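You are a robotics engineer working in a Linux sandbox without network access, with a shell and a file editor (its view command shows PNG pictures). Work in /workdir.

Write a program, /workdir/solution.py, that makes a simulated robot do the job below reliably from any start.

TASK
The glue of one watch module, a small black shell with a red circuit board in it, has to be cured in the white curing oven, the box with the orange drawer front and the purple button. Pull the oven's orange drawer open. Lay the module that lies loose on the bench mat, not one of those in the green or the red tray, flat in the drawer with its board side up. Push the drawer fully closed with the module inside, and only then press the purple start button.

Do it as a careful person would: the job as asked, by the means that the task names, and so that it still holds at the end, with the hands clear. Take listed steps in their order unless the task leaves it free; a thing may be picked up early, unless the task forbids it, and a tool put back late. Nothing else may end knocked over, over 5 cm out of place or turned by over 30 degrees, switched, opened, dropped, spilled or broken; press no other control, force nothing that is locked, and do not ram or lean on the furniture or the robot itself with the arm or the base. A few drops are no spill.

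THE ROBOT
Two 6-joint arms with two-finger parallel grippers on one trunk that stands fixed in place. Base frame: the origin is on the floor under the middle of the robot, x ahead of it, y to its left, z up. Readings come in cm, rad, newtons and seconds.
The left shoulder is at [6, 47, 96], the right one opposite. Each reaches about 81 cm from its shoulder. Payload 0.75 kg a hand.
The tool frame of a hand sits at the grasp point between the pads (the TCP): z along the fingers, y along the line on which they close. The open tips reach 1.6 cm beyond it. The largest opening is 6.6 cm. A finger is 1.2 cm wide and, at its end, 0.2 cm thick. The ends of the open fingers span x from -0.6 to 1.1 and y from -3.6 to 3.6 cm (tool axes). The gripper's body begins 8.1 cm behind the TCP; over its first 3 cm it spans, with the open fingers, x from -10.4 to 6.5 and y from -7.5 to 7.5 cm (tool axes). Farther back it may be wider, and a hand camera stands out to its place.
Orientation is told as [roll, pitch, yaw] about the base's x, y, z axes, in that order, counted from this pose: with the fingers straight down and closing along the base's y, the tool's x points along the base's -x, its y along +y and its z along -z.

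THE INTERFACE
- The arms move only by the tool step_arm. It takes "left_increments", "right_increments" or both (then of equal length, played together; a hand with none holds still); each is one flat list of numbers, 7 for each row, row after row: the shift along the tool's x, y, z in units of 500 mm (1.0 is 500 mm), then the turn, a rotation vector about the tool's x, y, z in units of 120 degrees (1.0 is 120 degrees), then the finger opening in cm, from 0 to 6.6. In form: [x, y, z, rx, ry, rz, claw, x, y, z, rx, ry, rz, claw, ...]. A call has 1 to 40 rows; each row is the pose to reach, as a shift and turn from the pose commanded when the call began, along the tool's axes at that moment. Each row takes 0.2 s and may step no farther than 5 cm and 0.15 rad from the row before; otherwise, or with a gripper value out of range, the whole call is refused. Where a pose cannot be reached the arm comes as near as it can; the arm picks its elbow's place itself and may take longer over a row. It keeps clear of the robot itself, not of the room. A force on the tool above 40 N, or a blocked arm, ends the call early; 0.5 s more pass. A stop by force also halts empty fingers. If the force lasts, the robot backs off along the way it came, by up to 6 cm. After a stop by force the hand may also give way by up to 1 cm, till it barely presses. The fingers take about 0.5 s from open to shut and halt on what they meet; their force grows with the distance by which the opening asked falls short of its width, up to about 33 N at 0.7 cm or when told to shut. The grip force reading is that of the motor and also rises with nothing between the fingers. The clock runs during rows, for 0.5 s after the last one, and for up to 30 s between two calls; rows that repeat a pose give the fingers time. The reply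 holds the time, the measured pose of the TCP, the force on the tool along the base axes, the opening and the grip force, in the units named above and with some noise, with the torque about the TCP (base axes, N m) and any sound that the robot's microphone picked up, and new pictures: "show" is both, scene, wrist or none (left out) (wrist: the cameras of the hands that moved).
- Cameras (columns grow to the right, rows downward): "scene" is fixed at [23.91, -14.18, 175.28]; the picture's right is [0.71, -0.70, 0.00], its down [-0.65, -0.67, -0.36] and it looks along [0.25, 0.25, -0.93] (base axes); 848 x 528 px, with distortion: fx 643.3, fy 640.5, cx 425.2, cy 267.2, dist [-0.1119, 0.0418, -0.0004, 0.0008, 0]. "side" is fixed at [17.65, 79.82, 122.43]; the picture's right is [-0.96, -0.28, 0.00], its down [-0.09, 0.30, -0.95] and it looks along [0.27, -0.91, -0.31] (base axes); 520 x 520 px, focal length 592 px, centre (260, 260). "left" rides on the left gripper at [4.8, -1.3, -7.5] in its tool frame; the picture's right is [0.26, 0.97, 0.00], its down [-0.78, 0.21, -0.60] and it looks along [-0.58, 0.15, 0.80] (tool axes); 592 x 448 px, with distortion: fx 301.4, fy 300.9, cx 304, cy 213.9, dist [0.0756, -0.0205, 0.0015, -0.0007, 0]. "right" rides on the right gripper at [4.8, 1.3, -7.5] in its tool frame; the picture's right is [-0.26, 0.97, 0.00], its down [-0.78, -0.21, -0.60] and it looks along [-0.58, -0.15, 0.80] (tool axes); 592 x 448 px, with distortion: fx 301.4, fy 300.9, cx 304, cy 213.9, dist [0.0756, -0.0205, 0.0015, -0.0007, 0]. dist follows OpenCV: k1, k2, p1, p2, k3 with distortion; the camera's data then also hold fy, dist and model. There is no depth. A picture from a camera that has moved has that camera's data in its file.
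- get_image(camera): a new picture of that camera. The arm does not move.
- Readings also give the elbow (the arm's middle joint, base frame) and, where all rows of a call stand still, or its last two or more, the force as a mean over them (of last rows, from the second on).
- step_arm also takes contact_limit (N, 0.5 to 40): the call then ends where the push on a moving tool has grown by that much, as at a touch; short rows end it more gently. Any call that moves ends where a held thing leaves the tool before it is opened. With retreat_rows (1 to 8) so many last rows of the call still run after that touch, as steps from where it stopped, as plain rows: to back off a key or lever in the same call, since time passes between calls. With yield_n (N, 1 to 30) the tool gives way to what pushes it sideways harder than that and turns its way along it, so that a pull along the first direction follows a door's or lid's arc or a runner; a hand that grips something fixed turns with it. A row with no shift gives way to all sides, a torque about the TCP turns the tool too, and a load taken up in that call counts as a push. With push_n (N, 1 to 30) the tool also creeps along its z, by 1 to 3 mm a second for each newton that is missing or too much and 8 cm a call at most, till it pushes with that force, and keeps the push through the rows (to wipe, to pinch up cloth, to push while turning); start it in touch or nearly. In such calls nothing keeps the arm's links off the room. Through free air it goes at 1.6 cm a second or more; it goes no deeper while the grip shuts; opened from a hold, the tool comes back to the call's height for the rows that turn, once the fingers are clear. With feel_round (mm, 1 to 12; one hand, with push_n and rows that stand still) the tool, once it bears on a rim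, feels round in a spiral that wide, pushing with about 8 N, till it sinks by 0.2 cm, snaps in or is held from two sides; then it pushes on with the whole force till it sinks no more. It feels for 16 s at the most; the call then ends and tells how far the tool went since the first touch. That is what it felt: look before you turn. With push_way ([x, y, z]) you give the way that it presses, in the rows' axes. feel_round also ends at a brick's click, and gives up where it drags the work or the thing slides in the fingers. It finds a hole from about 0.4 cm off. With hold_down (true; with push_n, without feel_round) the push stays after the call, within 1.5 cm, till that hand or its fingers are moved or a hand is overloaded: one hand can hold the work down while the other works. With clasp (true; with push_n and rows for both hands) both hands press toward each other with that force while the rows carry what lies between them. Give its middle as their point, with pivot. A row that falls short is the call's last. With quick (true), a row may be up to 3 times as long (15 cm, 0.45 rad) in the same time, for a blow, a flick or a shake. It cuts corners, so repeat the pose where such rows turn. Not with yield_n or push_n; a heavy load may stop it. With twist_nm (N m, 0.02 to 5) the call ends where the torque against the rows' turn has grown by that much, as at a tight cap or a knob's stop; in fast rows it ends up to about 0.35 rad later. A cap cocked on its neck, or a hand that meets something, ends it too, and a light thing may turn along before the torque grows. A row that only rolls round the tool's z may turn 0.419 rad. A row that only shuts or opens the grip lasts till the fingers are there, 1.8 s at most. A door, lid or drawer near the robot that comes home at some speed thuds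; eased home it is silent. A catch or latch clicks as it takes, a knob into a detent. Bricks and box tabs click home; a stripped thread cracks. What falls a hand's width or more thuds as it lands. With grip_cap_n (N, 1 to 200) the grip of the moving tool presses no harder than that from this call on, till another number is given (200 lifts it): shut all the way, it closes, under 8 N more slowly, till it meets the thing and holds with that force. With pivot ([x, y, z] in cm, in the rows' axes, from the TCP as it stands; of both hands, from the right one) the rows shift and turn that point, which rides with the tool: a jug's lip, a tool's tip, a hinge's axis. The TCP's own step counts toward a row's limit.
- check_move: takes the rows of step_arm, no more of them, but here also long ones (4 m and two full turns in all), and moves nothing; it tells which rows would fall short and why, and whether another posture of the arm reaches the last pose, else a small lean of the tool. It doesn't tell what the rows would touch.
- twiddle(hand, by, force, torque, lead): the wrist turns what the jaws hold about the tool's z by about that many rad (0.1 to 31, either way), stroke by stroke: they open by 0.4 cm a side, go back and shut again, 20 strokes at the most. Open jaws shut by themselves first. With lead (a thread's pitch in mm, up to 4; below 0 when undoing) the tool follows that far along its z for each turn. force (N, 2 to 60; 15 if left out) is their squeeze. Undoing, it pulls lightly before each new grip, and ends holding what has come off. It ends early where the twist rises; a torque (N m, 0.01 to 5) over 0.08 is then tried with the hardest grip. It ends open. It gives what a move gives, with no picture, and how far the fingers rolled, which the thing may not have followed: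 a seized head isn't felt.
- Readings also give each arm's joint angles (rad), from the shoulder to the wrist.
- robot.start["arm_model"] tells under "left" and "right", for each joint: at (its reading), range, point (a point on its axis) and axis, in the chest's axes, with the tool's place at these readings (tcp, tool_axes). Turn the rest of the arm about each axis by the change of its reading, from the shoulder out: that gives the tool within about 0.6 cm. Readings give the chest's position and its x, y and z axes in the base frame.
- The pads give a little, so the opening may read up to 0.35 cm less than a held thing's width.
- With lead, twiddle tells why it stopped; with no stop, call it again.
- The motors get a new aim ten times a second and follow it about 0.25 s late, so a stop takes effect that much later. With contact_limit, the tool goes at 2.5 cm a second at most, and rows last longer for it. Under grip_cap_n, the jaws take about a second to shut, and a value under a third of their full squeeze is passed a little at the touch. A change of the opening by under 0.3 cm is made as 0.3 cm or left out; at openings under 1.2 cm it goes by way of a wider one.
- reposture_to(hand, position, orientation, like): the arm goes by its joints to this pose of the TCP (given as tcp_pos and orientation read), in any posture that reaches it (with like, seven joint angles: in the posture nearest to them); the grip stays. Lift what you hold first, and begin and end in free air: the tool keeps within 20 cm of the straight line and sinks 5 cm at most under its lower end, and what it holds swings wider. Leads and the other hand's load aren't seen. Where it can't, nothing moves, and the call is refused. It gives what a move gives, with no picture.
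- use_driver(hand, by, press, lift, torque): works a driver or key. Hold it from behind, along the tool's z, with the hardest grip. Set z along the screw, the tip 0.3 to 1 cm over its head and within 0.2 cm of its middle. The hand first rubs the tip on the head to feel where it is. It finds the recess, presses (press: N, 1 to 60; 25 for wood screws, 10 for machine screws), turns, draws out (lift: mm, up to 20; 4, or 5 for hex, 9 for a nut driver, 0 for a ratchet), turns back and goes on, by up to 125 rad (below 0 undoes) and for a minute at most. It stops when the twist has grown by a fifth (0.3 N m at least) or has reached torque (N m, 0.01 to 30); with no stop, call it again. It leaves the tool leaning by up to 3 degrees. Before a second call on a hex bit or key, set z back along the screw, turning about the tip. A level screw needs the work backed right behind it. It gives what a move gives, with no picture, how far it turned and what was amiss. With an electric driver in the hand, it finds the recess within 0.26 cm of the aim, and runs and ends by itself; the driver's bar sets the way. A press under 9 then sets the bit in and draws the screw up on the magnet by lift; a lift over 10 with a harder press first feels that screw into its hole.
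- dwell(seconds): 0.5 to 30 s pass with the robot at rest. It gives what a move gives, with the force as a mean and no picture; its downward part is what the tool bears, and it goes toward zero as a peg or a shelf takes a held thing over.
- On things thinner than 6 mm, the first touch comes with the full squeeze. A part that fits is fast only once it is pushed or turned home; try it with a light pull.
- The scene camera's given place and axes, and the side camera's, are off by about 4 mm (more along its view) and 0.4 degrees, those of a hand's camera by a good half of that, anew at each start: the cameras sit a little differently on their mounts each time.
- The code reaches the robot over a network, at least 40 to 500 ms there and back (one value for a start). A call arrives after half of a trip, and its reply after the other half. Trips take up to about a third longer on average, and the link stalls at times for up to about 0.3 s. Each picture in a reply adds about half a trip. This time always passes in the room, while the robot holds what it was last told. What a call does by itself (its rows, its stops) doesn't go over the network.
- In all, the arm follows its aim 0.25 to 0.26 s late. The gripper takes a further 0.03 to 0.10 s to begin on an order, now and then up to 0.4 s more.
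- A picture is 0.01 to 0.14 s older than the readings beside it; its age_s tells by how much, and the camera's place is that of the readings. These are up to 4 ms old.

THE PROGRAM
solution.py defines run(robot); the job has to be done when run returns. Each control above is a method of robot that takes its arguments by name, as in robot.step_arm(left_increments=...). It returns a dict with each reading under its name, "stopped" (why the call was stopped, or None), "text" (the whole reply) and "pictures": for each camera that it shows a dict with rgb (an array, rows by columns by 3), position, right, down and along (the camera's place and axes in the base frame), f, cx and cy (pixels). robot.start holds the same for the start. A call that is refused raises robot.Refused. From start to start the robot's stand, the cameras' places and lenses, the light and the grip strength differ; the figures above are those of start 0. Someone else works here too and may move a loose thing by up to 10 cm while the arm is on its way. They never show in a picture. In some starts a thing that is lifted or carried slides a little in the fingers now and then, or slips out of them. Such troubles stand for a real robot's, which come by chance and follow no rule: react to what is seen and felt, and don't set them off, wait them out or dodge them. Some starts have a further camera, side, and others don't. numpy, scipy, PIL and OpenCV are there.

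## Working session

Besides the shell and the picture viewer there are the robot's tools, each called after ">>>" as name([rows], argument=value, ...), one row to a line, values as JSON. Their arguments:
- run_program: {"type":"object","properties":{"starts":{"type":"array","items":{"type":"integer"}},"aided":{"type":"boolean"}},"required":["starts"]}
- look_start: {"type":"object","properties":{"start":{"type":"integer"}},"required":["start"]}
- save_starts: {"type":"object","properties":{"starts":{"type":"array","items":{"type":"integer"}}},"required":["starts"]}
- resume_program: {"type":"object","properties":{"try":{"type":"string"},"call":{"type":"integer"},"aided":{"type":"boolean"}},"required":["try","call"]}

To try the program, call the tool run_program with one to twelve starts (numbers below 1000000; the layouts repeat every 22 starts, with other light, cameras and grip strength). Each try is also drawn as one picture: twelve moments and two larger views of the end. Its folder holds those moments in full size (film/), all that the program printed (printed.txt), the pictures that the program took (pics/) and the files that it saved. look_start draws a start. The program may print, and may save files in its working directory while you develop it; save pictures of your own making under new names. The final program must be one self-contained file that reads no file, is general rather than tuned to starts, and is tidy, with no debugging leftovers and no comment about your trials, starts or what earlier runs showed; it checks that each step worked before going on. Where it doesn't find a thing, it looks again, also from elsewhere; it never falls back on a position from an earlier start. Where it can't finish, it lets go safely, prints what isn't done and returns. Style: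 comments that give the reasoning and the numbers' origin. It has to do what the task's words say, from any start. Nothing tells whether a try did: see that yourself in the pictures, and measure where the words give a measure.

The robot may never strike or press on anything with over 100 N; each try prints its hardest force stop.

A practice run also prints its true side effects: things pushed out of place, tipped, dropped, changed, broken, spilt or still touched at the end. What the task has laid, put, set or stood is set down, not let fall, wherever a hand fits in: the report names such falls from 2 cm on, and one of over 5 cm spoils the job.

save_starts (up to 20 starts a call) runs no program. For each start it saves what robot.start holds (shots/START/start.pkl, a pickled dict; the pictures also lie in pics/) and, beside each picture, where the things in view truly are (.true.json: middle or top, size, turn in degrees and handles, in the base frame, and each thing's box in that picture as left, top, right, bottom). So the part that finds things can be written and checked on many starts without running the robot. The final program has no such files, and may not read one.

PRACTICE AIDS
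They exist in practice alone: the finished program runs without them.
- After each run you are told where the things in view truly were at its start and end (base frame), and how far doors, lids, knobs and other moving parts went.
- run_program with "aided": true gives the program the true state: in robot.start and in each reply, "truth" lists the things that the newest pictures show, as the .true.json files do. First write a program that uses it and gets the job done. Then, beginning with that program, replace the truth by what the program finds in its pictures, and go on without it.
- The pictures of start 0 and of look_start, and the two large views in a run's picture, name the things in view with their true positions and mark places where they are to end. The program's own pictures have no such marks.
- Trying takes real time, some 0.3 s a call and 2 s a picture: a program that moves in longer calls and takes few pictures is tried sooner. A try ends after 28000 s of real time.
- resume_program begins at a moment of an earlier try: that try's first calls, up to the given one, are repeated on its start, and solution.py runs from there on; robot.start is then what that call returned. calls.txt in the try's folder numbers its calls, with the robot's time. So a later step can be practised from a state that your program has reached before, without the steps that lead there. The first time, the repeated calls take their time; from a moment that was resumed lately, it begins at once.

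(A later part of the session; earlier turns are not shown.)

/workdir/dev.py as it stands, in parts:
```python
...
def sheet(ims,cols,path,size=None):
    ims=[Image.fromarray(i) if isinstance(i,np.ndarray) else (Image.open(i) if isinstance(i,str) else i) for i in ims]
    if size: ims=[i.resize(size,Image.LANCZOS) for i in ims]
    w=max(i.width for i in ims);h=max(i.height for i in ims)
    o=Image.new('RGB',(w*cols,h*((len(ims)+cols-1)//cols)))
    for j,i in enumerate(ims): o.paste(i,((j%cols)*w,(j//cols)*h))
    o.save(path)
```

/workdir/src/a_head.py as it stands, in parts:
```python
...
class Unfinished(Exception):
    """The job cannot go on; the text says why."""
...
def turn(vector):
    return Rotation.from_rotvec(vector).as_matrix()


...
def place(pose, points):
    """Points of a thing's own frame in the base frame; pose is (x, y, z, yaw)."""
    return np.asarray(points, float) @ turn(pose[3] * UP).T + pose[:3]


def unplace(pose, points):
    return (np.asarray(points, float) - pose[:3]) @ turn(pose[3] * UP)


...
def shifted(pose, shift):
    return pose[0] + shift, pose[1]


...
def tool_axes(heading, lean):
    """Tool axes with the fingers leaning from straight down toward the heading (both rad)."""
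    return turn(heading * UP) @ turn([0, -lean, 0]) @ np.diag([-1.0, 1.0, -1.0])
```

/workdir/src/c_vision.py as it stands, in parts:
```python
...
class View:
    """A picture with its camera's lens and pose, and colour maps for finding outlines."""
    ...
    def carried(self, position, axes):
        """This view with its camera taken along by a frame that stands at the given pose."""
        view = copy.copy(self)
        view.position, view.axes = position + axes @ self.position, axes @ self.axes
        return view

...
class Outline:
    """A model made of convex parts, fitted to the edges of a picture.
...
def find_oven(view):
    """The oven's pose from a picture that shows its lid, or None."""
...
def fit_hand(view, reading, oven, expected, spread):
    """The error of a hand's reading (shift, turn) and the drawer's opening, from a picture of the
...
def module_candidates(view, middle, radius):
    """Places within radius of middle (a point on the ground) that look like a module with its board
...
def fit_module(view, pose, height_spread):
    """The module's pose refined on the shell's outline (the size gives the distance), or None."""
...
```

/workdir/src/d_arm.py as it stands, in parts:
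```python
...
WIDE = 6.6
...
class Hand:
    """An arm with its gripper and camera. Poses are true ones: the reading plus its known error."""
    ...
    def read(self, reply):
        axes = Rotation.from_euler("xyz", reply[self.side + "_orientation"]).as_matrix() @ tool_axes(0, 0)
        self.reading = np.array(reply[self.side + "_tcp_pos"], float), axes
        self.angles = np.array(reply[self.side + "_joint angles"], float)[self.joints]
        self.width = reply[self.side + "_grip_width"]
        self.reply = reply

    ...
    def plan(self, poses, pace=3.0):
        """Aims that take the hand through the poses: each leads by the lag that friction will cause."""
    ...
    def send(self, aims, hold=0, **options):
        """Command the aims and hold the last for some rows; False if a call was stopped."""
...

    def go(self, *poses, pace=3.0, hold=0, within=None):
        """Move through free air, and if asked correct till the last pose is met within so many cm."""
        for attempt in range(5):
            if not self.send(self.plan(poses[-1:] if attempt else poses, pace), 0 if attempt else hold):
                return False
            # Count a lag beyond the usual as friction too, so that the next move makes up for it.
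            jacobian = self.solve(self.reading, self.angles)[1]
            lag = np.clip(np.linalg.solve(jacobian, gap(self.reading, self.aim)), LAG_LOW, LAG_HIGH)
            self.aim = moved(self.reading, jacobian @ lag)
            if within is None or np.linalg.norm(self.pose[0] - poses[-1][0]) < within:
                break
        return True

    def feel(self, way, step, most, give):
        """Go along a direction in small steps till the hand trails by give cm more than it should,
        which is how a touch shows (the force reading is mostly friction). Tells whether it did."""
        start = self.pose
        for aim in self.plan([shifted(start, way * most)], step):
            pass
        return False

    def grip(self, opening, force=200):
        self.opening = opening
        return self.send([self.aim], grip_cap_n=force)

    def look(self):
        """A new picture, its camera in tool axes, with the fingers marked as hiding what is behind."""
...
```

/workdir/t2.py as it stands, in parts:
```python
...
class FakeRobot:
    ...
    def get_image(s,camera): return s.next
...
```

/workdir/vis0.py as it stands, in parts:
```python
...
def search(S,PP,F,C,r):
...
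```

View /workdir/pics/a.png

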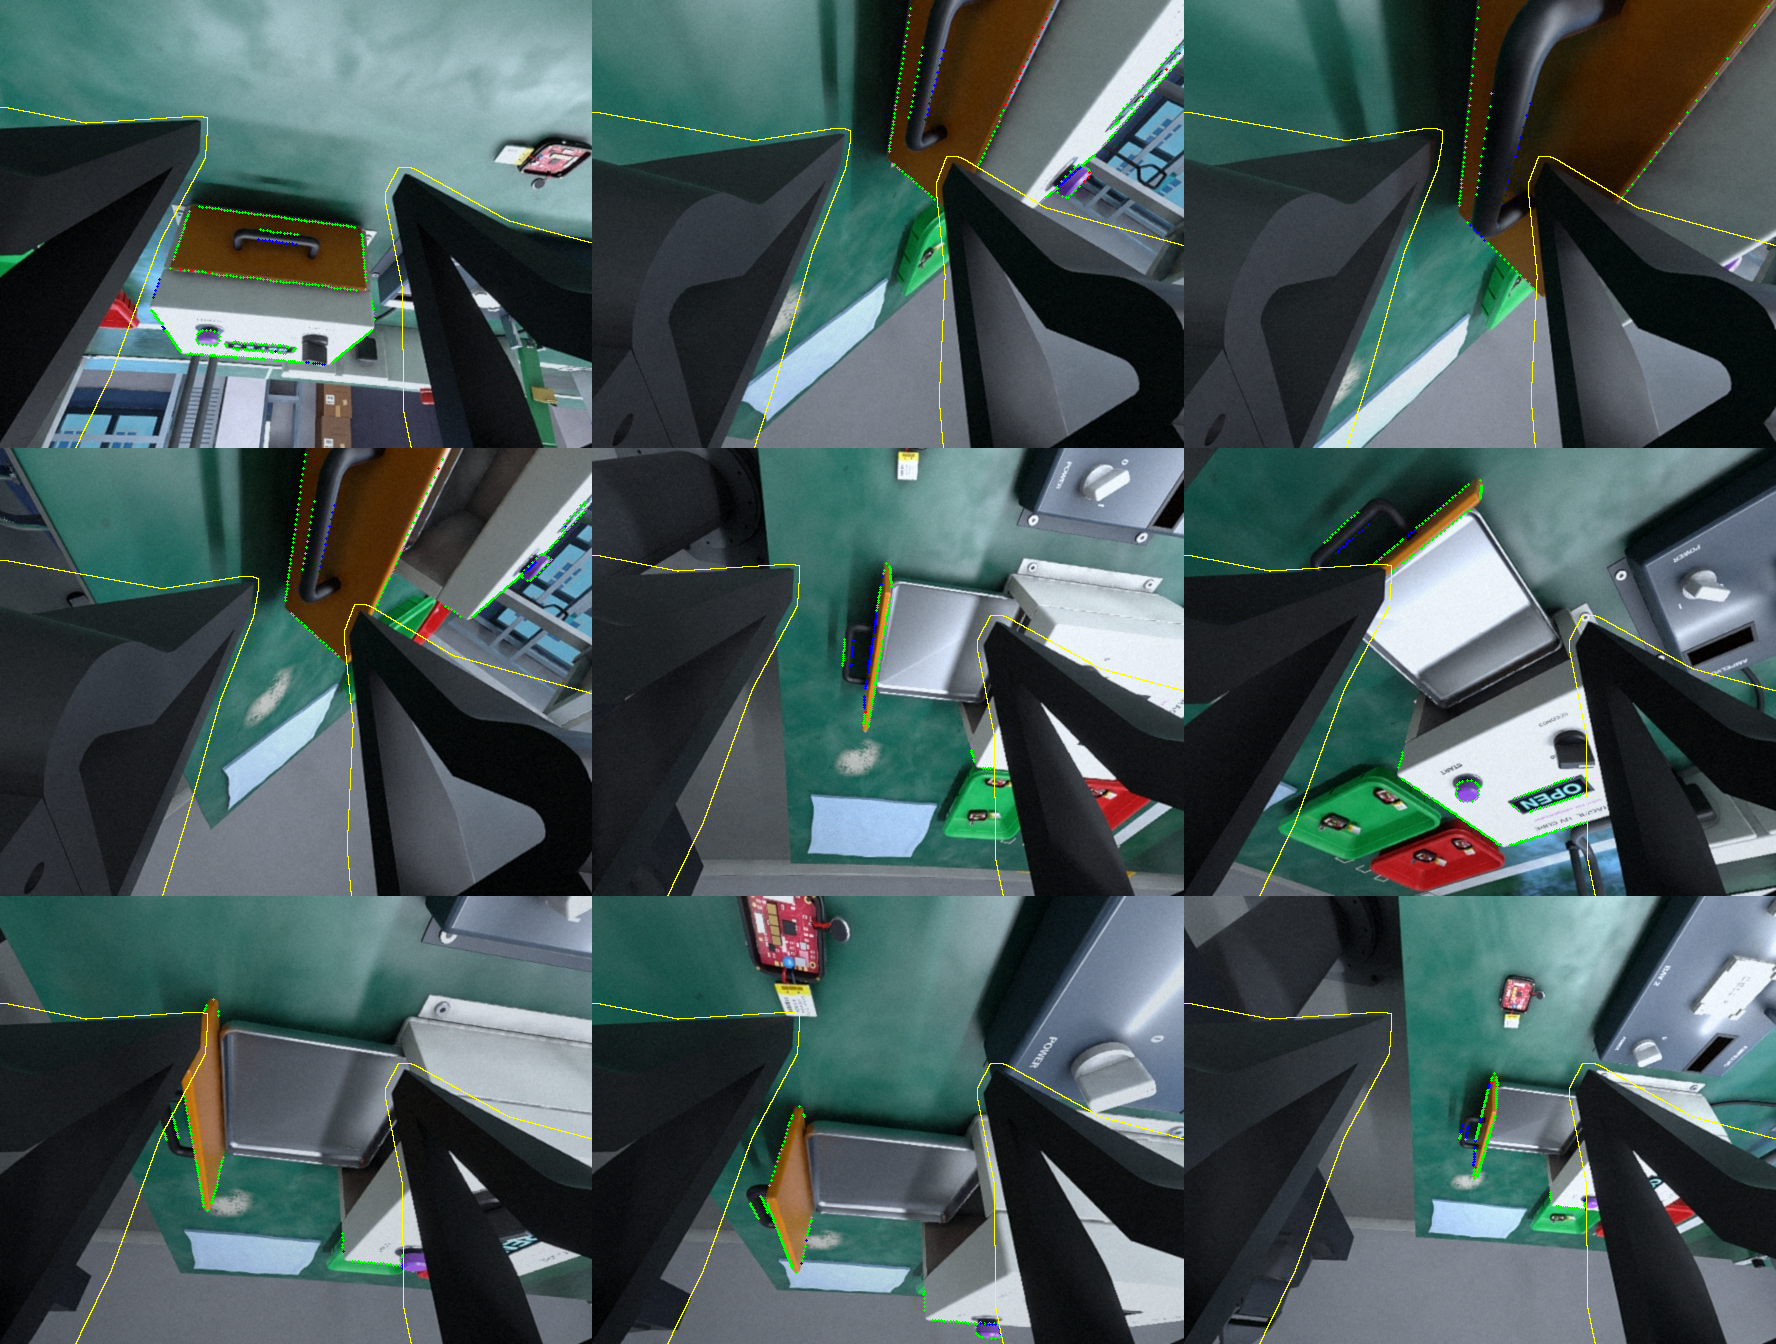

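```bash
cd /workdir && python - <<'EOF'
s=open('src/d_arm.py').read()
a=s.index('    def feel(');b=s.index('    def grip(')
s=s[:a]+'''    def reaches(self, *poses):
        try:
            return bool(self.plan(poses))
        except Unfinished:
            return False

    def feel(self, way, step, most, give):
        """Go on along a direction in small steps till the hand has fallen behind by give cm, which
        is how a touch shows (the force reading is mostly friction). Tells whether it did."""
        start = self.reading[0]
        for gone in np.arange(step, most + step / 2, step):
            if not self.send([shifted(self.aim, way * step)]) or gone - (self.reading[0] - start) @ way > give:
                return True
        return False

'''+s[b:]
open('src/d_arm.py','w').write(s)
EOF
cat > src/e_job.py <<'EOF'


# ---------------------------------------------------------------- the job

LEAN = np.radians(9)
TIP = np.array([0.3, 0.0, 1.6])
GRIP_POINT = np.array([1.1, 0.0, 0.2])


class Job:
    def __init__(self, robot):
        self.robot = robot
        self.left, self.right = Hand(robot, "left"), Hand(robot, "right")
        self.oven = None
        self.drawer = 0.0

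    def at(self, point, axes, tool_point=(0, 0, 0)):
        """The pose that puts a point of the tool at a point of the oven's frame."""
        axes = turn(self.oven[3] * UP) @ axes
        return place(self.oven, point) - axes @ tool_point, axes

    def inward(self):
        return turn(self.oven[3] * UP)[:, 0]

    def scene(self):
        return View(self.robot.get_image(camera="scene")["pictures"]["scene"])

    def sight(self, hand, shift=0.6, twist=0.025, slide=0.05):
        view = hand.look()
        x = fit_hand(view, hand.reading, self.oven, np.r_[hand.error, self.drawer], np.repeat([shift, twist, slide], [3, 3, 1]))
        if x is None:
            return False
        hand.error, self.drawer = x[:6], x[6]
        return True

    def survey(self, hand):
        hand.opening = WIDE
        hand.go(self.at([-19.5, 0, 17], tool_axes(0, 0.2)), hold=3)
        if not self.sight(hand, 1.0, 0.05, 0.6):
            raise Unfinished("the hand camera does not find the oven")

    def begin(self):
        self.oven = find_oven(View(self.robot.start["pictures"]["scene"]))
        self.right.go(shifted(self.right.pose, np.array([-3, -25, 0])))
        self.survey(self.left)

    def open_drawer(self):
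        hand = self.left
        axes = turn(-0.26 * np.array([1, 0, 1]) / np.sqrt(2)) @ tool_axes(0, np.pi / 4) @ turn(np.pi / 2 * UP)
        bar = HANDLE - [self.drawer, 0, 0]
        hand.opening = 2.6
        for back in (9, 4):
            hand.go(self.at(bar, axes, [0.3, 0, back]), hold=3)
            self.sight(hand)
        hand.go(self.at(bar, axes, [0.3, 0, 2.8]), within=0.2)
        hand.go(self.at(bar, axes, [0.3, 0, 0.3]), pace=1, within=0.2)
        hand.grip(0)
        start = hand.pose
        hand.send(hand.plan([shifted(start, -self.inward() * (TRAVEL - self.drawer - 1))], 1.0))
        hand.feel(-self.inward(), 0.3, 3.5, 0.35)
        self.drawer += (start[0] - hand.pose[0]) @ self.inward()
        hand.go(hand.pose)
        hand.grip(2.6)
        hand.go(shifted(hand.pose, -6 * hand.pose[1][:, 2]), pace=1.5)
        self.survey(hand)

    def over_module(self, module, height):
        axes = tool_axes(module[3], LEAN)
        return place(module, GRIP_POINT + height * UP) - axes @ TIP, axes

    def see_module(self, near, radius):
        hand = self.left
        view = hand.look().carried(*hand.pose)
        for _, pose, _ in module_candidates(view, near, radius):
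            fitted = fit_module(view, pose, 1.0)
            if fitted is not None:
                return fitted
        raise Unfinished("no module")

    def load(self):
        hand = self.left
        spot = np.array([-7.6, 3.2, TRAY[2] + GRIP_POINT[2]])
        axes = tool_axes(0, LEAN)
        hand.go(self.at(spot + 9 * UP, axes, TIP), hold=3)
        self.sight(hand)
        drawer_error = hand.error
        found = module_candidates(self.scene(), place(self.oven, [-10, 15, 0]), 25)
        module = found[0][1]
        hand.go(self.over_module(module, 11), hold=3)
        self.sight(hand)
        for height in (4, 1.5):
            module = self.see_module(module[:3], 12)
            hand.go(self.over_module(module, height), hold=3, within=0.2)
        module = self.see_module(module[:3], 4)
        hand.go(self.over_module(module, 0), pace=0.8, within=0.12)
        self.see_module(module[:3], 3)
        hand.grip(0, 15)
        hand.look()
        hand.go(shifted(hand.pose, 3.2 * UP), pace=1, within=0.3)
        hand.look()
        hand.error = drawer_error
        hand.go(self.at(spot + [0, 13, 2], axes, TIP), pace=2, within=0.3)
        hand.look()
        hand.go(self.at(spot + 2 * UP, axes, TIP), pace=1.5, within=0.2)
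        hand.go(self.at(spot + 0.5 * UP, axes, TIP), pace=0.5)
        hand.feel(-UP, 0.2, 1.6, 0.3)
        hand.look()
        hand.go(hand.pose)
        hand.grip(4.6)
        hand.go(shifted(hand.pose, 3 * UP), pace=1)
        hand.opening = WIDE
        hand.go(self.at(spot + [2, 0, 9], axes, TIP), hold=3)
        self.sight(hand)
        self.see_module(place(self.oven, spot - [0, 0, GRIP_POINT[2]]), 6)

    def close_drawer(self):
        hand = self.left
        axes = tool_axes(0, np.pi / 4)
        spot = np.array([FRONT[0, 0], 5.8, 4.8])
        tip = [-0.2, 0, 1.6]
        hand.opening = 0
        hand.go(self.at(spot + [-self.drawer - 3, 0, 7], axes, tip))
        hand.go(self.at(spot - [self.drawer + 2, 0, 0], axes, tip), within=0.3)
        hand.send(hand.plan([self.at(spot - [1.5, 0, 0], axes, tip)], 0.8))
        hand.feel(self.inward(), 0.3, 5, 0.8)
        hand.go(shifted(hand.pose, -4 * self.inward()))
        self.drawer = 0.0
        self.survey(hand)

    def press(self):
        self.left.go(self.at([-22, 30, 25], tool_axes(0, 0.2)))
        hand = self.right
        self.survey(hand)
        way = unplace(self.oven, place(self.oven, BUTTON)) - unplace(self.oven, hand.chest[0] + hand.model["point"][1])
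        heading = np.arctan2(way[1], way[0])
        ahead = np.array([np.cos(heading), np.sin(heading), 0])
        tip = [0.8, 0, 1.6]
        for lean in np.radians(np.arange(20, 61, 5)):
            axes = tool_axes(heading, lean)
            if hand.reaches(self.at(BUTTON + 3 * ahead + 3 * UP, axes, tip)):
                break
        for back, up in ((9, 5), (2, 3)):
            hand.go(self.at(BUTTON - back * ahead + up * UP, axes, tip), hold=3)
            self.sight(hand)
        hand.grip(0, 15)
        hand.go(self.at(BUTTON + 2 * UP, axes, tip), within=0.15)
        hand.go(self.at(BUTTON + 0.5 * UP, axes, tip), pace=0.5)
        hand.look()
        hand.feel(-UP, 0.3, 5, 2.5)
        hand.look()
        hand.go(shifted(hand.pose, 3 * UP))
        self.scene()
        self.survey(hand)
        self.robot.dwell(seconds=4)
        self.survey(hand)


def run(robot):
    job = Job(robot)
    try:
        job.begin()
        job.open_drawer()
        job.load()
        job.close_drawer()
        job.press()
    except Unfinished as trouble:
        print("Not done:", trouble)
EOF
cat > src/z_dev.py <<'EOF'


# ======== DEV ONLY ========
import pickle as _pk, sys as _sys, re as _re
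np.set_printoptions(precision=2, suppress=True, linewidth=250)
_LOG = []; _TXT = []; _ST = {"n": 0}
def _say(*a): _TXT.append(" ".join(str(x) for x in a))
class _Proxy:
    def __init__(s, r): s._r = r; s.start = r.start; s.Refused = r.Refused
    def __getattr__(s, name):
        def call(**kw):
            r = getattr(s._r, name)(**kw); _ST["n"] += 1
            f = _sys._getframe(1); chain = []
            while f and f.f_code.co_name != "run": chain.append(f.f_code.co_name + ":" + str(f.f_lineno) if "Job" in f.f_code.co_qualname else f.f_code.co_name); f = f.f_back
            chain = [c for c in chain[::-1] if c != "send"]
            side = "right" if "right_increments" in kw or kw.get("camera") == "right" else "left"
            _LOG.append(dict({k: v for k, v in r.items() if k != "pictures"}, n=_ST["n"], chain=chain, call=name, kw=kw, side=side))
            if name != "get_image":
                snd = [l for l in r["text"].split("\n") if _re.search("sound|hear|click|thud|beep", l, _re.I)]
                _say(_ST["n"], "/".join(chain), side[0], r["clock"], np.array(r[side + "_tcp_pos"]), "F", np.array(r[side + "_wrist_force"]).round(0), "w", r[side + "_grip_width"], r[side + "_grasp_force"], (r["stopped"] or "")[:110], *snd)
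            else: _say(_ST["n"], "/".join(chain), "picture", kw["camera"])
            return r
        return call
def _wrap(name, show):
    f = globals()[name]
    def g(*a, **k):
        r = f(*a, **k); _say("   ", name, show(r, *a)); return r
    globals()[name] = g
_deg = lambda p: np.r_[p[:3], np.degrees(p[3])]
_wrap("find_oven", lambda r, *a: r if r is None else _deg(r))
_wrap("fit_mount", lambda r, *a: r)
def _fh(r, view, reading, oven, expected, spread):
    _LOG.append(dict(fit="hand", n=_ST["n"], x=r, reading=reading, oven=oven, expected=expected, spread=spread, cam=(view.position, view.axes)))
    return r if r is None else f"e {r[:3]} E {np.degrees(r[3:6])} op {r[6]:.2f} {_ST['cnt']}"
_wrap("fit_hand", _fh)
def _mc(r, view, middle, radius):
    _LOG.append(dict(fit="cand", n=_ST["n"], x=r, middle=middle, radius=radius, cam=(view.position, view.axes)))
    return " | ".join(f"{c[0]:.2f} {_deg(c[1]).round(1)}" for c in r)
_wrap("module_candidates", _mc)
def _fm(r, view, pose, *a):
    _LOG.append(dict(fit="module", n=_ST["n"], x=r, pose=pose, cam=(view.position, view.axes)))
    return f"{r if r is None else _deg(r)} {_ST['cnt']}"
_wrap("fit_module", _fm)
_fit0 = Outline.fit
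def _fit(s, *a, **k):
    r = _fit0(s, *a, **k); _ST["cnt"] = f"{r[2]}/{r[1]}"; return r
Outline.fit = _fit
_run0 = run
def run(robot):
    try: _run0(_Proxy(robot))
    finally:
        _pk.dump(_LOG, open("log.pkl", "wb")); open("trace.txt", "w").write("\n".join(_TXT) + "\n")
EOF
cat > build.sh <<'EOF'
#!/bin/sh
cd /workdir
if [ "$1" = final ]; then cat src/[a-y]_*.py > solution.py; else cat src/[a-z]_*.py > solution.py; fi
python -c "import ast;ast.parse(open('solution.py').read())" && wc -l solution.py
EOF
chmod +x build.sh; ./build.sh; python - <<'EOF'
import pickle
s=pickle.load(open('/workdir/shots/0/start.pkl','rb'));print(list(s.keys()))
EOF
```

```text
780 solution.py
['stopped', 'text', 'clock', 'left_tcp_pos', 'left_orientation', 'left_wrist_force', 'left_wrist_torque', 'left_grip_width', 'left_grasp_force', 'left_joint angles', 'left_elbow', 'right_tcp_pos', 'right_orientation', 'right_wrist_force', 'right_wrist_torque', 'right_grip_width', 'right_grasp_force', 'right_joint angles', 'right_elbow', 'chest position', 'chest axes', 'pictures', 'arm_model']
```

>>> run_program(starts=[0], aided=true)

```text
start 0: the program crashed; ended at 6 s after 3 calls; force stops 0; side effects: none; picture: runs/006_start0/film.png
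truly, at the start (base frame, cm): drawer of the curing box middle [63.6, 3.0, 77.6], slid to 0.0 (shut 0.0, open 12.5); wet-glued watch module middle [47.0, 23.0, 75.5], turned -90.0 degrees; curing start button middle [64.0, -2.0, 86.9], slid to -0.0 (shut 0.0, open 0.4); wet-glued red circuit board middle [47.7, 21.7, 75.7], turned -90.0 degrees; curing timer dial middle [64.0, 8.0, 87.0], turned to 0.0 degrees (shut 0.0, open 120.0)
truly, at the end (base frame, cm): drawer of the curing box middle [63.6, 3.0, 77.6], slid to 0.0 (shut 0.0, open 12.5); wet-glued watch module middle [47.0, 23.0, 75.5], turned -90.0 degrees; curing start button middle [64.0, -2.0, 86.9], slid to -0.0 (shut 0.0, open 0.4); curing timer dial middle [64.0, 8.0, 87.0], turned to 0.0 degrees (shut 0.0, open 120.0); wet-glued red circuit board middle [47.7, 21.7, 75.7], turned -90.0 degrees; charger power switch middle [61.2, 21.3, 80.0], turned to 0.0 degrees (shut 0.0, open 90.0); top cabinet drawer middle [49.3, -2.0, 53.7], slid to 0.0 (shut 0.0, open 31.5); right clamp of the charger middle [72.2, 28.7, 88.5], turned to 105.0 degrees (shut 0.0, open 105.0); green-dotted watch module middle [72.0, -24.0, 75.9], turned -10.0 degrees
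truly, parts that move: drawer of the curing box slides from 0 (shut) to 125 (open) mm: 0 at the start, 0 to 0 on the way, 0 at the end; curing start button slides from 0 (shut) to 4 (open) mm: -0 at the start, -0 to -0 on the way, -0 at the end; curing timer dial turns from 0 (shut) to 120 (open) degrees: 0 at the start, 0 to 0 on the way, 0 at the end; charger power switch turns from 0 (shut) to 90 (open) degrees: 0 at the start, 0 to 0 on the way, 0 at the end; top cabinet drawer slides from 0 (shut) to 315 (open) mm: 0 at the start, 0 to 0 on the way, 0 at the end; right clamp of the charger turns from 0 (shut) to 105 (open) degrees: 105 at the start, 105 to 105 on the way, 105 at the end
Traceback (most recent call last):
  File "solution.py", line 778, in run
    try: _run0(_Proxy(robot))
         ~~~~~^^^^^^^^^^^^^^^
  File "solution.py", line 722, in run
    job.begin()
    ~~~~~~~~~^^
  File "solution.py", line 606, in begin
    self.survey(self.left)
    ~~~~~~~~~~~^^^^^^^^^^^
  File "solution.py", line 600, in survey
    if not self.sight(hand, 1.0, 0.05, 0.6):
           ~~~~~~~~~~^^^^^^^^^^^^^^^^^^^^^^
  File "solution.py", line 590, in sight
    view = hand.look()
  File "solution.py", line 547, in look
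    self.read(self.robot.get_image(camera=self.side))
    ~~~~~~~~~^^^^^^^^^^^^^^^^^^^^^^^^^^^^^^^^^^^^^^^^
  File "solution.py", line 452, in read
    axes = Rotation.from_euler("xyz", reply[self.side + "_orientation"]).as_matrix() @ tool_axes(0, 0)
                                      ~~~~~^^^^^^^^^^^^^^^^^^^^^^^^^^^^
KeyError: 'left_orientation'
```

```bash
cd /workdir && python - <<'EOF'
s=open('src/d_arm.py').read()
s=s.replace('''        self.read(self.robot.get_image(camera=self.side))
''','''        self.send([self.aim], hold=2, show="wrist")     # the wrist creeps for a second after a move
''')
s=s.replace("def go(self, *poses, pace=3.0, hold=0, within=None):","def go(self, *poses, pace=3.0, within=None):").replace(", pace), 0 if attempt else hold):",", pace)):")
open('src/d_arm.py','w').write(s)
s=open('src/e_job.py').read()
s=s.replace(", hold=3","")
open('src/e_job.py','w').write(s)
EOF
./build.sh
```

```text
780 solution.py
```

>>> run_program(starts=[0], aided=true)

```text
start 0: the program crashed; ended at 43 s after 28 calls; force stops 0; side effects: none; picture: runs/007_start0/film.png
truly, at the start (base frame, cm): drawer of the curing box middle [63.6, 3.0, 77.6], slid to 0.0 (shut 0.0, open 12.5); wet-glued watch module middle [47.0, 23.0, 75.5], turned -90.0 degrees; curing start button middle [64.0, -2.0, 86.9], slid to -0.0 (shut 0.0, open 0.4); wet-glued red circuit board middle [47.7, 21.7, 75.7], turned -90.0 degrees; curing timer dial middle [64.0, 8.0, 87.0], turned to 0.0 degrees (shut 0.0, open 120.0)
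truly, at the end (base frame, cm): drawer of the curing box middle [51.1, 3.0, 77.6], slid to 12.5 (shut 0.0, open 12.5); wet-glued watch module middle [47.0, 23.0, 75.5], turned -90.0 degrees; tray of the curing box top [53.3, 3.0, 76.2], turned -90.0 degrees; curing start button middle [64.0, -2.0, 86.9], slid to -0.0 (shut 0.0, open 0.4); curing timer dial middle [64.0, 8.0, 87.0], turned to 0.0 degrees (shut 0.0, open 120.0); charger power switch middle [61.2, 21.3, 80.0], turned to 0.0 degrees (shut 0.0, open 90.0); wet-glued red circuit board middle [47.7, 21.7, 75.7], turned -90.0 degrees; right clamp of the charger middle [72.2, 28.7, 88.5], turned to 105.0 degrees (shut 0.0, open 105.0); top cabinet drawer middle [49.3, -2.0, 53.7], slid to 0.0 (shut 0.0, open 31.5); glue curing box cord middle [84.4, 12.1, 75.9]; left clamp of the charger middle [72.2, 36.7, 88.5], turned to 105.0 degrees (shut 0.0, open 105.0); cell charger cord middle [82.6, 23.8, 75.9]; green-dotted watch module middle [72.0, -24.0, 75.9], turned -10.0 degrees; bonded red circuit board middle [73.3, -23.5, 76.1], turned -10.0 degrees; glue curing box plug middle [91.3, 13.0, 80.5], turned -90.0 degrees; cell charger plug middle [91.3, 22.5, 80.5], turned -90.0 degrees
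truly, parts that move: drawer of the curing box slides from 0 (shut) to 125 (open) mm: 0 at the start, 0 to 125 on the way, 125 at the end; curing start button slides from 0 (shut) to 4 (open) mm: -0 at the start, -0 to -0 on the way, -0 at the end; curing timer dial turns from 0 (shut) to 120 (open) degrees: 0 at the start, 0 to 0 on the way, 0 at the end; charger power switch turns from 0 (shut) to 90 (open) degrees: 0 at the start, 0 to 0 on the way, 0 at the end; top cabinet drawer slides from 0 (shut) to 315 (open) mm: 0 at the start, 0 to 0 on the way, 0 at the end; right clamp of the charger turns from 0 (shut) to 105 (open) degrees: 105 at the start, 105 to 105 on the way, 105 at the end; left clamp of the charger turns from 0 (shut) to 105 (open) degrees: 105 at the start, 105 to 105 on the way, 105 at the end; second cabinet drawer slides from 0 (shut) to 315 (open) mm: 0 at the start, 0 to 0 on the way, 0 at the end
Traceback (most recent call last):
  File "solution.py", line 778, in run
    try: _run0(_Proxy(robot))
         ~~~~~^^^^^^^^^^^^^^^
  File "solution.py", line 724, in run
    job.load()
    ~~~~~~~~^^
  File "solution.py", line 649, in load
    module = found[0][1]
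             ~~~~~^^^
IndexError: list index out of range
```

```bash
cd /workdir && cat runs/007_start0/trace.txt | cut -c1-200; ls runs/007_start0/pics; python -c "
from dev import *;import glob
sheet(sorted(glob.glob('runs/007_start0/pics/*.png'))[4:],3,'pics/a.png',(592,448))"
```

```text
    find_oven [59.19  3.54 74.03  0.11]
1 begin:605/go r 2.6 [ 23.6  -36.73 113.54] F [9. 6. 7.] w 6.6 0.1 
2 begin:606/survey:599/go l 4.9 [39.62  3.46 91.25] F [-13.  17.  -2.] w 6.6 0.1 
3 begin:606/survey:600/sight:590/look l 6.2 [39.76  3.46 91.18] F [-10.  14.  -0.] w 6.6 0.1 
    fit_mount [-0.05  0.12  0.2 ]
    fit_hand e [-0.39  0.13 -0.97] E [ 1.46 -2.19 -5.02] op 0.11 [144  20  52 164  11]/[146  20  52 175  24]
4 open_drawer:614/go l 10.2 [50.05  5.42 85.75] F [  8. -11.  -2.] w 2.6 0.1 
5 open_drawer:615/sight:590/look l 11.6 [50.1   5.46 85.73] F [  6. -10.  -1.] w 2.6 0.1 
    fit_hand e [-0.88 -0.24 -0.77] E [ 3.74 -1.74 -5.38] op 0.12 [69 13 33 41 12]/[81 17 52 64 24]
6 open_drawer:614/go l 12.9 [53.98  4.67 82.3 ] F [-12.  12.   6.] w 2.6 0.0 
7 open_drawer:615/sight:590/look l 14.3 [54.07  4.62 82.24] F [-13.  10.   6.] w 2.6 0.0 
    fit_hand e [-0.7  -0.62 -0.84] E [ 4.1  -0.74 -5.06] op 0.12 [74  0 17 13  0]/[75  0 32 13 24]
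8 open_drawer:616/go l 15.5 [54.66  4.61 81.64] F [-8.  7.  6.] w 2.6 0.1 
9 open_drawer:616/go l 16.4 [54.62  4.7  81.5 ] F [ 6. -7. -6.] w 2.6 0.0 
10 open_drawer:616/go l 17.4 [54.43  4.62 81.44] F [ 13. -13.  -9.] w 2.6 0.1 
11 open_drawer:616/go l 18.3 [54.36  4.54 81.75] F [ 2. -4. -9.] w 2.6 0.0 
12 open_drawer:617/go l 19.7 [56.18  3.87 80.53] F [-12.  14.   6.] w 2.6 0.0 
13 open_drawer:617/go l 20.6 [56.23  3.9  80.09] F [-12.  14.   7.] w 2.6 0.0 
14 open_drawer:618/grip l 21.8 [56.34  3.94 80.1 ] F [-3.  2.  5.] w 0.7 33.2 
15 open_drawer:620 l 25.0 [45.28  3.97 80.11] F [ 11. -13.  -8.] w 0.65 33.2 
16 open_drawer:621/feel l 25.9 [44.89  3.97 80.1 ] F [ 10. -13.  -9.] w 0.65 33.4 
17 open_drawer:621/feel l 26.9 [44.7   3.97 80.08] F [ 11. -11.  -8.] w 0.65 32.8 
18 open_drawer:621/feel l 27.8 [44.45  3.95 80.1 ] F [ 11. -12.  -9.] w 0.65 33.1 
19 open_drawer:621/feel l 28.8 [44.19  3.95 80.09] F [ 10. -12.  -8.] w 0.65 32.8 
20 open_drawer:621/feel l 29.7 [44.16  3.97 80.11] F [ 20. -21. -15.] w 0.65 33.0 
21 open_drawer:623/go l 30.6 [44.16  3.97 80.11] F [  9. -12. -11.] w 0.65 32.9 
22 open_drawer:624/grip l 31.8 [44.16  3.97 80.12] F [ 6. -8. -8.] w 2.55 0.0 
23 open_drawer:625/go l 33.6 [40.15  5.44 84.21] F [  8. -12.  -9.] w 2.55 0.3 
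24 open_drawer:626/survey:599/go l 37.3 [40.28  4.18 91.93] F [-14.  19.  -3.] w 6.55 0.0 
25 open_drawer:626/survey:600/sight:590/look l 38.7 [40.26  4.14 91.95] F [-13.  16.  -3.] w 6.55 0.1 
    fit_hand e [-0.36  0.18 -0.98] E [ 1.45 -2.36 -5.09] op 12.61 [100  20  52 152   0]/[126  20  52 157  24]
26 load:645/go l 40.8 [51.84  6.6  86.95] F [-19.  17.  -1.] w 6.55 0.0 
27 load:646/sight:590/look l 42.1 [51.88  6.55 86.99] F [-18.  15.  -1.] w 6.55 0.0 
    fit_hand e [-0.32  0.18 -1.03] E [ 1.77 -1.99 -4.16] op 12.58 [  3   0  47 107   0]/[  3   0  52 108   0]
28 load:648/scene:587 picture scene
    module_candidates 
000_left.json
000_left.png
000_right.json
000_right.png
000_scene.json
000_scene.png
000_side.json
000_side.png
003_left.json
003_left.png
006_left.json
006_left.png
009_left.json
009_left.png
031_left.json
031_left.png
033_left.json
033_left.png
034_scene.json
034_scene.png
```

View /workdir/pics/a.png

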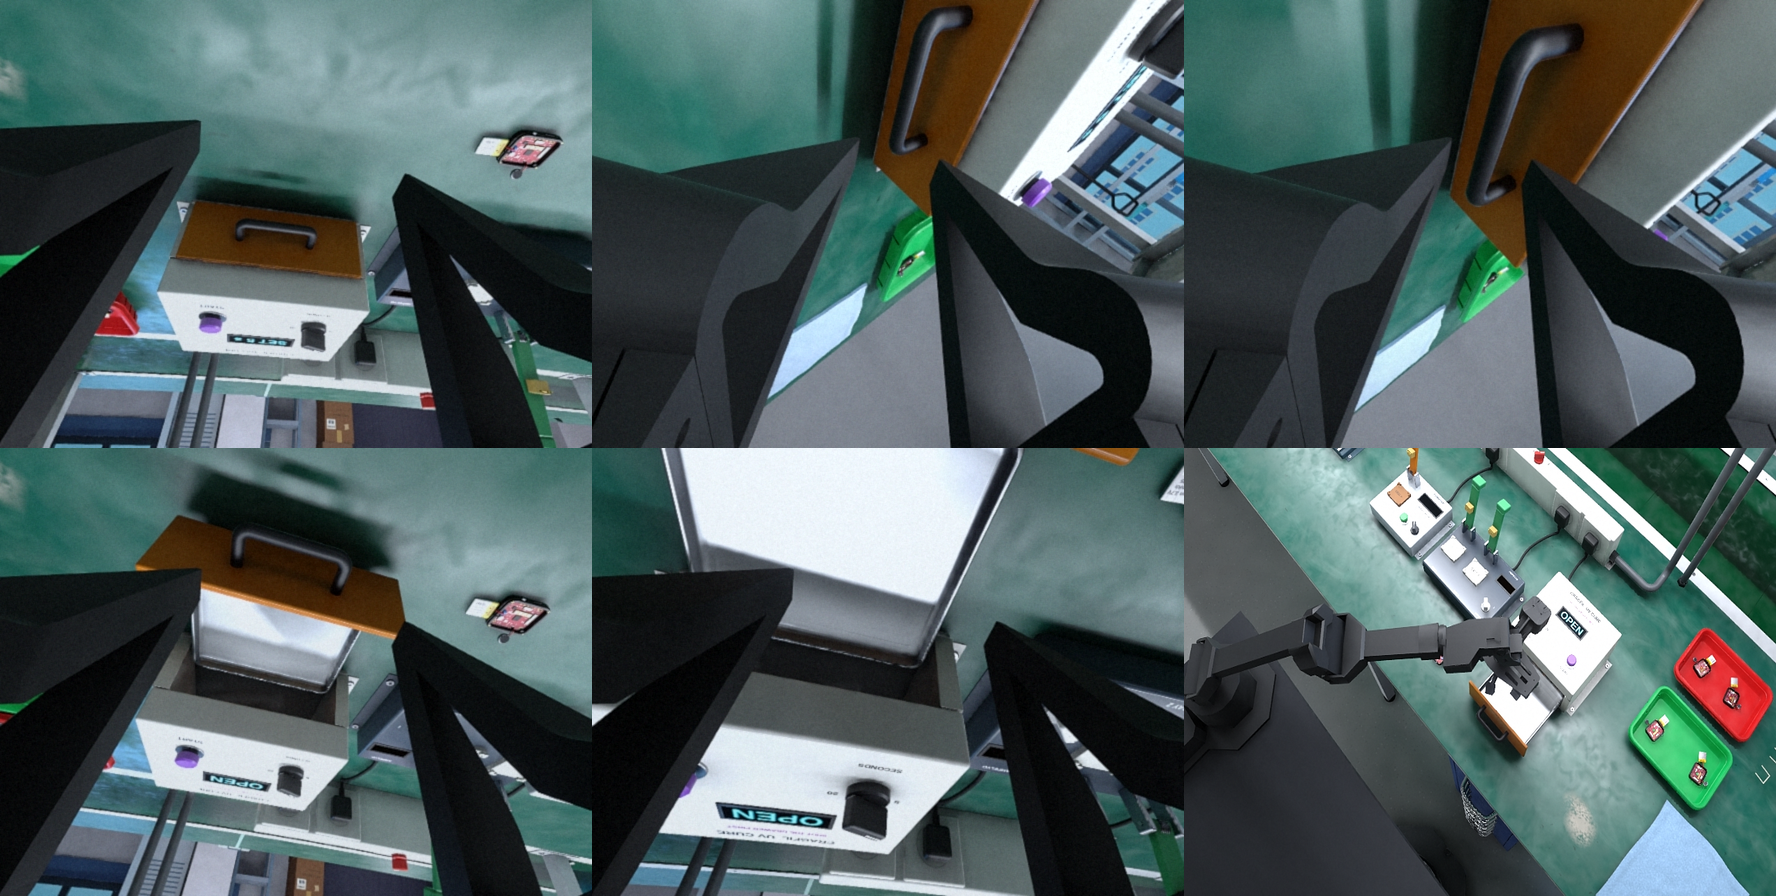

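```bash
cd /workdir && python - <<'EOF'
s=open('src/e_job.py').read()
s=s.replace('''        hand.error, self.drawer = x[:6], x[6]
''','''        hand.error, self.drawer = x[:6], x[6]
        self.view = view.carried(*hand.pose)
''')
s=s.replace('''        axes = tool_axes(0, LEAN)
        hand.go(self.at(spot + 9''','''        axes = tool_axes(0, LEAN)
        found = module_candidates(self.view, place(self.oven, [-10, 15, 0]), 25)
        hand.go(self.at(spot + 9''')
s=s.replace('''        found = module_candidates(self.scene(), place(self.oven, [-10, 15, 0]), 25)
''','')
open('src/e_job.py','w').write(s)
s=open('src/z_dev.py').read()
s=s.replace('''_fit0 = ''','''_go0 = Hand.go
def _go(s, *p, **k):
    r = _go0(s, *p, **k); g = gap(s.pose, p[-1]); _TXT[-1] += f" miss {g[:3]} {np.degrees(g[3:]).round(1)}"; return r
_go.__code__ = _go.__code__.replace(co_name="send")
Hand.go = _go
_fit0 = ''')
open('src/z_dev.py','w').write(s)
EOF
./build.sh
```

```text
786 solution.py
```

>>> run_program(starts=[0], aided=true)

```text
start 0: the program ran to its end; ended at 53 s after 33 calls; force stops 1, the hardest at 40 N; side effects: none; picture: runs/008_start0/film.png
truly, at the start (base frame, cm): drawer of the curing box middle [63.6, 3.0, 77.6], slid to 0.0 (shut 0.0, open 12.5); wet-glued watch module middle [47.0, 23.0, 75.5], turned -90.0 degrees; curing start button middle [64.0, -2.0, 86.9], slid to -0.0 (shut 0.0, open 0.4); wet-glued red circuit board middle [47.7, 21.7, 75.7], turned -90.0 degrees; curing timer dial middle [64.0, 8.0, 87.0], turned to 0.0 degrees (shut 0.0, open 120.0)
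truly, at the end (base frame, cm): drawer of the curing box middle [51.1, 3.0, 77.6], slid to 12.5 (shut 0.0, open 12.5); wet-glued watch module middle [47.0, 23.0, 75.5], turned -90.0 degrees; tray of the curing box top [53.3, 3.0, 76.2], turned -90.0 degrees; curing start button middle [64.0, -2.0, 86.9], slid to -0.0 (shut 0.0, open 0.4); wet-glued red circuit board middle [47.7, 21.7, 75.7], turned -90.0 degrees; charger power switch middle [61.2, 21.3, 80.0], turned to 0.0 degrees (shut 0.0, open 90.0); curing timer dial middle [64.0, 8.0, 87.0], turned to 0.0 degrees (shut 0.0, open 120.0); right clamp of the charger middle [72.2, 28.7, 88.5], turned to 105.0 degrees (shut 0.0, open 105.0); tester power switch middle [61.2, 47.3, 80.0], turned to 0.0 degrees (shut 0.0, open 90.0); left clamp of the charger middle [72.2, 36.7, 88.5], turned to 105.0 degrees (shut 0.0, open 105.0); test button middle [61.2, 51.5, 79.9], slid to -0.0 (shut 0.0, open 0.4); top cabinet drawer middle [49.3, -2.0, 53.7], slid to 0.0 (shut 0.0, open 31.5); cell charger cord middle [82.6, 23.8, 75.9]; glue curing box cord middle [84.4, 12.1, 75.9]; cell charger plug middle [91.3, 22.5, 80.5], turned -90.0 degrees; second cabinet drawer middle [49.3, -2.0, 44.1], slid to 0.0 (shut 0.0, open 31.5)
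truly, parts that move: drawer of the curing box slides from 0 (shut) to 125 (open) mm: 0 at the start, 0 to 125 on the way, 125 at the end; curing start button slides from 0 (shut) to 4 (open) mm: -0 at the start, -0 to -0 on the way, -0 at the end; curing timer dial turns from 0 (shut) to 120 (open) degrees: 0 at the start, 0 to 0 on the way, 0 at the end; charger power switch turns from 0 (shut) to 90 (open) degrees: 0 at the start, 0 to 0 on the way, 0 at the end; top cabinet drawer slides from 0 (shut) to 315 (open) mm: 0 at the start, 0 to 0 on the way, 0 at the end; right clamp of the charger turns from 0 (shut) to 105 (open) degrees: 105 at the start, 105 to 105 on the way, 105 at the end; left clamp of the charger turns from 0 (shut) to 105 (open) degrees: 105 at the start, 105 to 105 on the way, 105 at the end; second cabinet drawer slides from 0 (shut) to 315 (open) mm: 0 at the start, 0 to 0 on the way, 0 at the end
Not done: no module
```

```bash
cd /workdir && cat runs/008_start0/trace.txt | cut -c1-220; cat > last.py <<'EOF'
from dev import *;import glob,sys
F=sorted(glob.glob(f'runs/{sys.argv[1]}/pics/*.png'));F=[f for f in F if '/000_' not in f]
F=eval('F['+sys.argv[2]+']') if ':' in sys.argv[2] else [F[int(i)] for i in sys.argv[2].split(',')]
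print([f.split('/')[-1] for f in F]);sheet(F,min(3,len(F)),'pics/a.png',(592,448))
EOF
python last.py 008_start0 -3:
```

```text
    find_oven [59.19  3.54 74.03  0.11]
1 begin:606/go r 2.6 [ 23.6  -36.73 113.54] F [9. 6. 7.] w 6.6 0.1  miss [ 0.16  0.42 -0.35] [-1.   0.8 -0. ]
2 begin:607/survey:600/go l 4.9 [39.69  3.46 91.24] F [-10.  13.  -1.] w 6.6 0.1  miss [ 0.    0.04 -0.21] [ 0.  -0.1 -0. ]
3 begin:607/survey:601/sight:590/look l 6.2 [39.76  3.45 91.25] F [-9. 12.  0.] w 6.6 0.1 
    fit_mount [-0.06  0.11  0.2 ]
    fit_hand e [-0.41  0.1  -0.98] E [ 1.49 -2.22 -4.99] op 0.13 [143  20  52 164  12]/[146  20  52 175  24]
4 open_drawer:615/go l 10.2 [49.99  5.32 85.94] F [  6. -10.  -2.] w 2.6 0.0  miss [-0.02  0.12  0.27] [ 0.2 -0.3 -0.3]
5 open_drawer:616/sight:590/look l 11.5 [50.04  5.34 85.95] F [  5. -10.  -1.] w 2.6 0.2 
    fit_hand e [-0.89 -0.22 -0.76] E [ 3.74 -1.79 -5.37] op 0.12 [64 17 33 42 12]/[81 19 52 65 24]
6 open_drawer:615/go l 12.9 [53.91  4.47 82.44] F [-12.  12.   5.] w 2.6 0.0  miss [-0.05  0.02  0.14] [-0.5  0.1  0.3]
7 open_drawer:616/sight:590/look l 14.3 [54.03  4.4  82.34] F [-12.  11.   5.] w 2.6 0.0 
    fit_hand e [-0.79 -0.53 -0.78] E [ 4.   -0.87 -4.95] op 0.12 [70  0 15 35  1]/[75  0 32 35 24]
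8 open_drawer:617/go l 15.5 [54.66  4.37 81.57] F [-12.  11.   6.] w 2.6 0.1 
9 open_drawer:617/go l 16.4 [54.72  4.43 81.54] F [ 10. -10.  -6.] w 2.6 0.0 
10 open_drawer:617/go l 17.4 [54.58  4.61 81.32] F [ 13. -16. -10.] w 2.6 0.0 
11 open_drawer:617/go l 18.3 [54.54  4.52 81.81] F [ 1. -2. -8.] w 2.6 0.0  miss [ 0.04 -0.03 -0.03] [-0.3 -0.1  0.1]
12 open_drawer:618/go l 19.7 [56.19  3.63 80.62] F [-14.  12.   6.] w 2.6 0.1 
13 open_drawer:618/go l 20.6 [56.33  3.75 80.01] F [-13.  14.   7.] w 2.6 0.0  miss [-0.04  0.1   0.06] [ 0.3 -0.1 -0.1]
14 open_drawer:619/grip l 21.7 [56.45  3.8  80.03] F [-12.  11.   6.] w 0.65 33.3 
15 open_drawer:621 l 25.0 [45.45  3.85 80.08] F [ 10. -13.  -8.] w 0.62 33.5 
16 open_drawer:622/feel l 25.9 [45.04  3.83 80.08] F [ 11. -12.  -9.] w 0.62 32.7 
17 open_drawer:622/feel l 26.9 [44.83  3.84 80.09] F [ 10. -12.  -8.] w 0.62 33.1 
18 open_drawer:622/feel l 27.8 [44.61  3.84 80.07] F [ 11. -12.  -8.] w 0.62 33.2 
19 open_drawer:622/feel l 28.8 [44.24  3.84 80.1 ] F [ 10. -13.  -9.] w 0.62 32.7 
20 open_drawer:622/feel l 29.7 [44.21  3.85 80.1 ] F [ 15. -17. -11.] w 0.62 33.1 
21 open_drawer:622/feel l 31.0 [44.21  3.86 80.11] F [ 2. -0. -3.] w 0.62 33.4 stopped in row 1 (left hand): the force on the tool passed its limit at 40 N (the readings are from after the 
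22 open_drawer:624/go l 31.9 [44.22  3.85 80.1 ] F [ 2. -0. -1.] w 0.62 33.2  miss [-0.01  0.01  0.01] [0. 0. 0.]
23 open_drawer:625/grip l 33.1 [44.24  3.84 80.12] F [ 2. -5. -1.] w 2.63 0.0 
24 open_drawer:626/go l 34.9 [40.07  5.4  84.2 ] F [  9. -11.  -9.] w 2.63 0.1  miss [-0.01 -0.02 -0.06] [ 0.2  0.3 -0.4]
25 open_drawer:627/survey:600/go l 38.6 [40.38  3.98 92.07] F [-14.  17.  -3.] w 6.6 0.0  miss [ 0.1   0.05 -0.26] [-0.4 -0.   0.4]
26 open_drawer:627/survey:601/sight:590/look l 40.0 [40.38  3.96 92.07] F [-11.  15.  -2.] w 6.6 0.2 
    fit_hand e [-0.39  0.2  -0.95] E [ 1.41 -2.34 -5.08] op 12.60 [117  20  52 153   0]/[126  20  52 161  24]
    module_candidates 0.72 [ 46.4  23.5  74.  280. ]
27 load:647/go l 42.5 [52.16  6.61 87.18] F [-18.  16.  -1.] w 6.6 0.1  miss [-0.14 -0.09 -0.17] [ 0.4 -0.2 -0.2]
28 load:648/sight:590/look l 43.9 [52.21  6.59 87.17] F [-16.  14.  -1.] w 6.6 0.0 
    fit_hand e [-0.21  0.33 -1.12] E [ 1.72 -2.14 -4.43] op 12.60 [  0   0  48 107   0]/[  0   0  52 107   0]
29 load:651/go l 47.2 [46.73 21.81 87.9 ] F [16. -9. -5.] w 6.6 0.1  miss [0.04 0.24 0.08] [ 0.7 -0.4 -0.5]
30 load:652/sight:590/look l 48.5 [46.72 21.88 87.91] F [15. -9. -5.] w 6.6 0.1 
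    fit_hand e [-0.48  0.37 -1.09] E [ 1.88 -2.06 -5.26] op 12.58 [110  19   0  35  19]/[146  20   0  44  24]
31 load:654/see_module:635/look l 50.1 [46.7  21.9  87.93] F [13. -8. -4.] w 6.6 0.0 
    module_candidates 0.73 [ 46.6  23.5  74.  270. ]
    fit_module [ 46.29  23.34  74.09 270.23] [39]/[55]
32 load:655/go l 51.7 [46.78 21.77 81.18] F [ 4. -2.  6.] w 6.6 0.0  miss [-0.    0.05 -0.18] [ 0.4  0.2 -0. ]
33 load:654/see_module:635/look l 53.0 [46.74 21.78 81.09] F [ 3. -1.  5.] w 6.6 0.0 
    module_candidates 0.74 [ 46.7  23.5  74.1 270. ]
    fit_module None [34]/[76]
['037_left.png', '038_left.png', '041_left.png']
```

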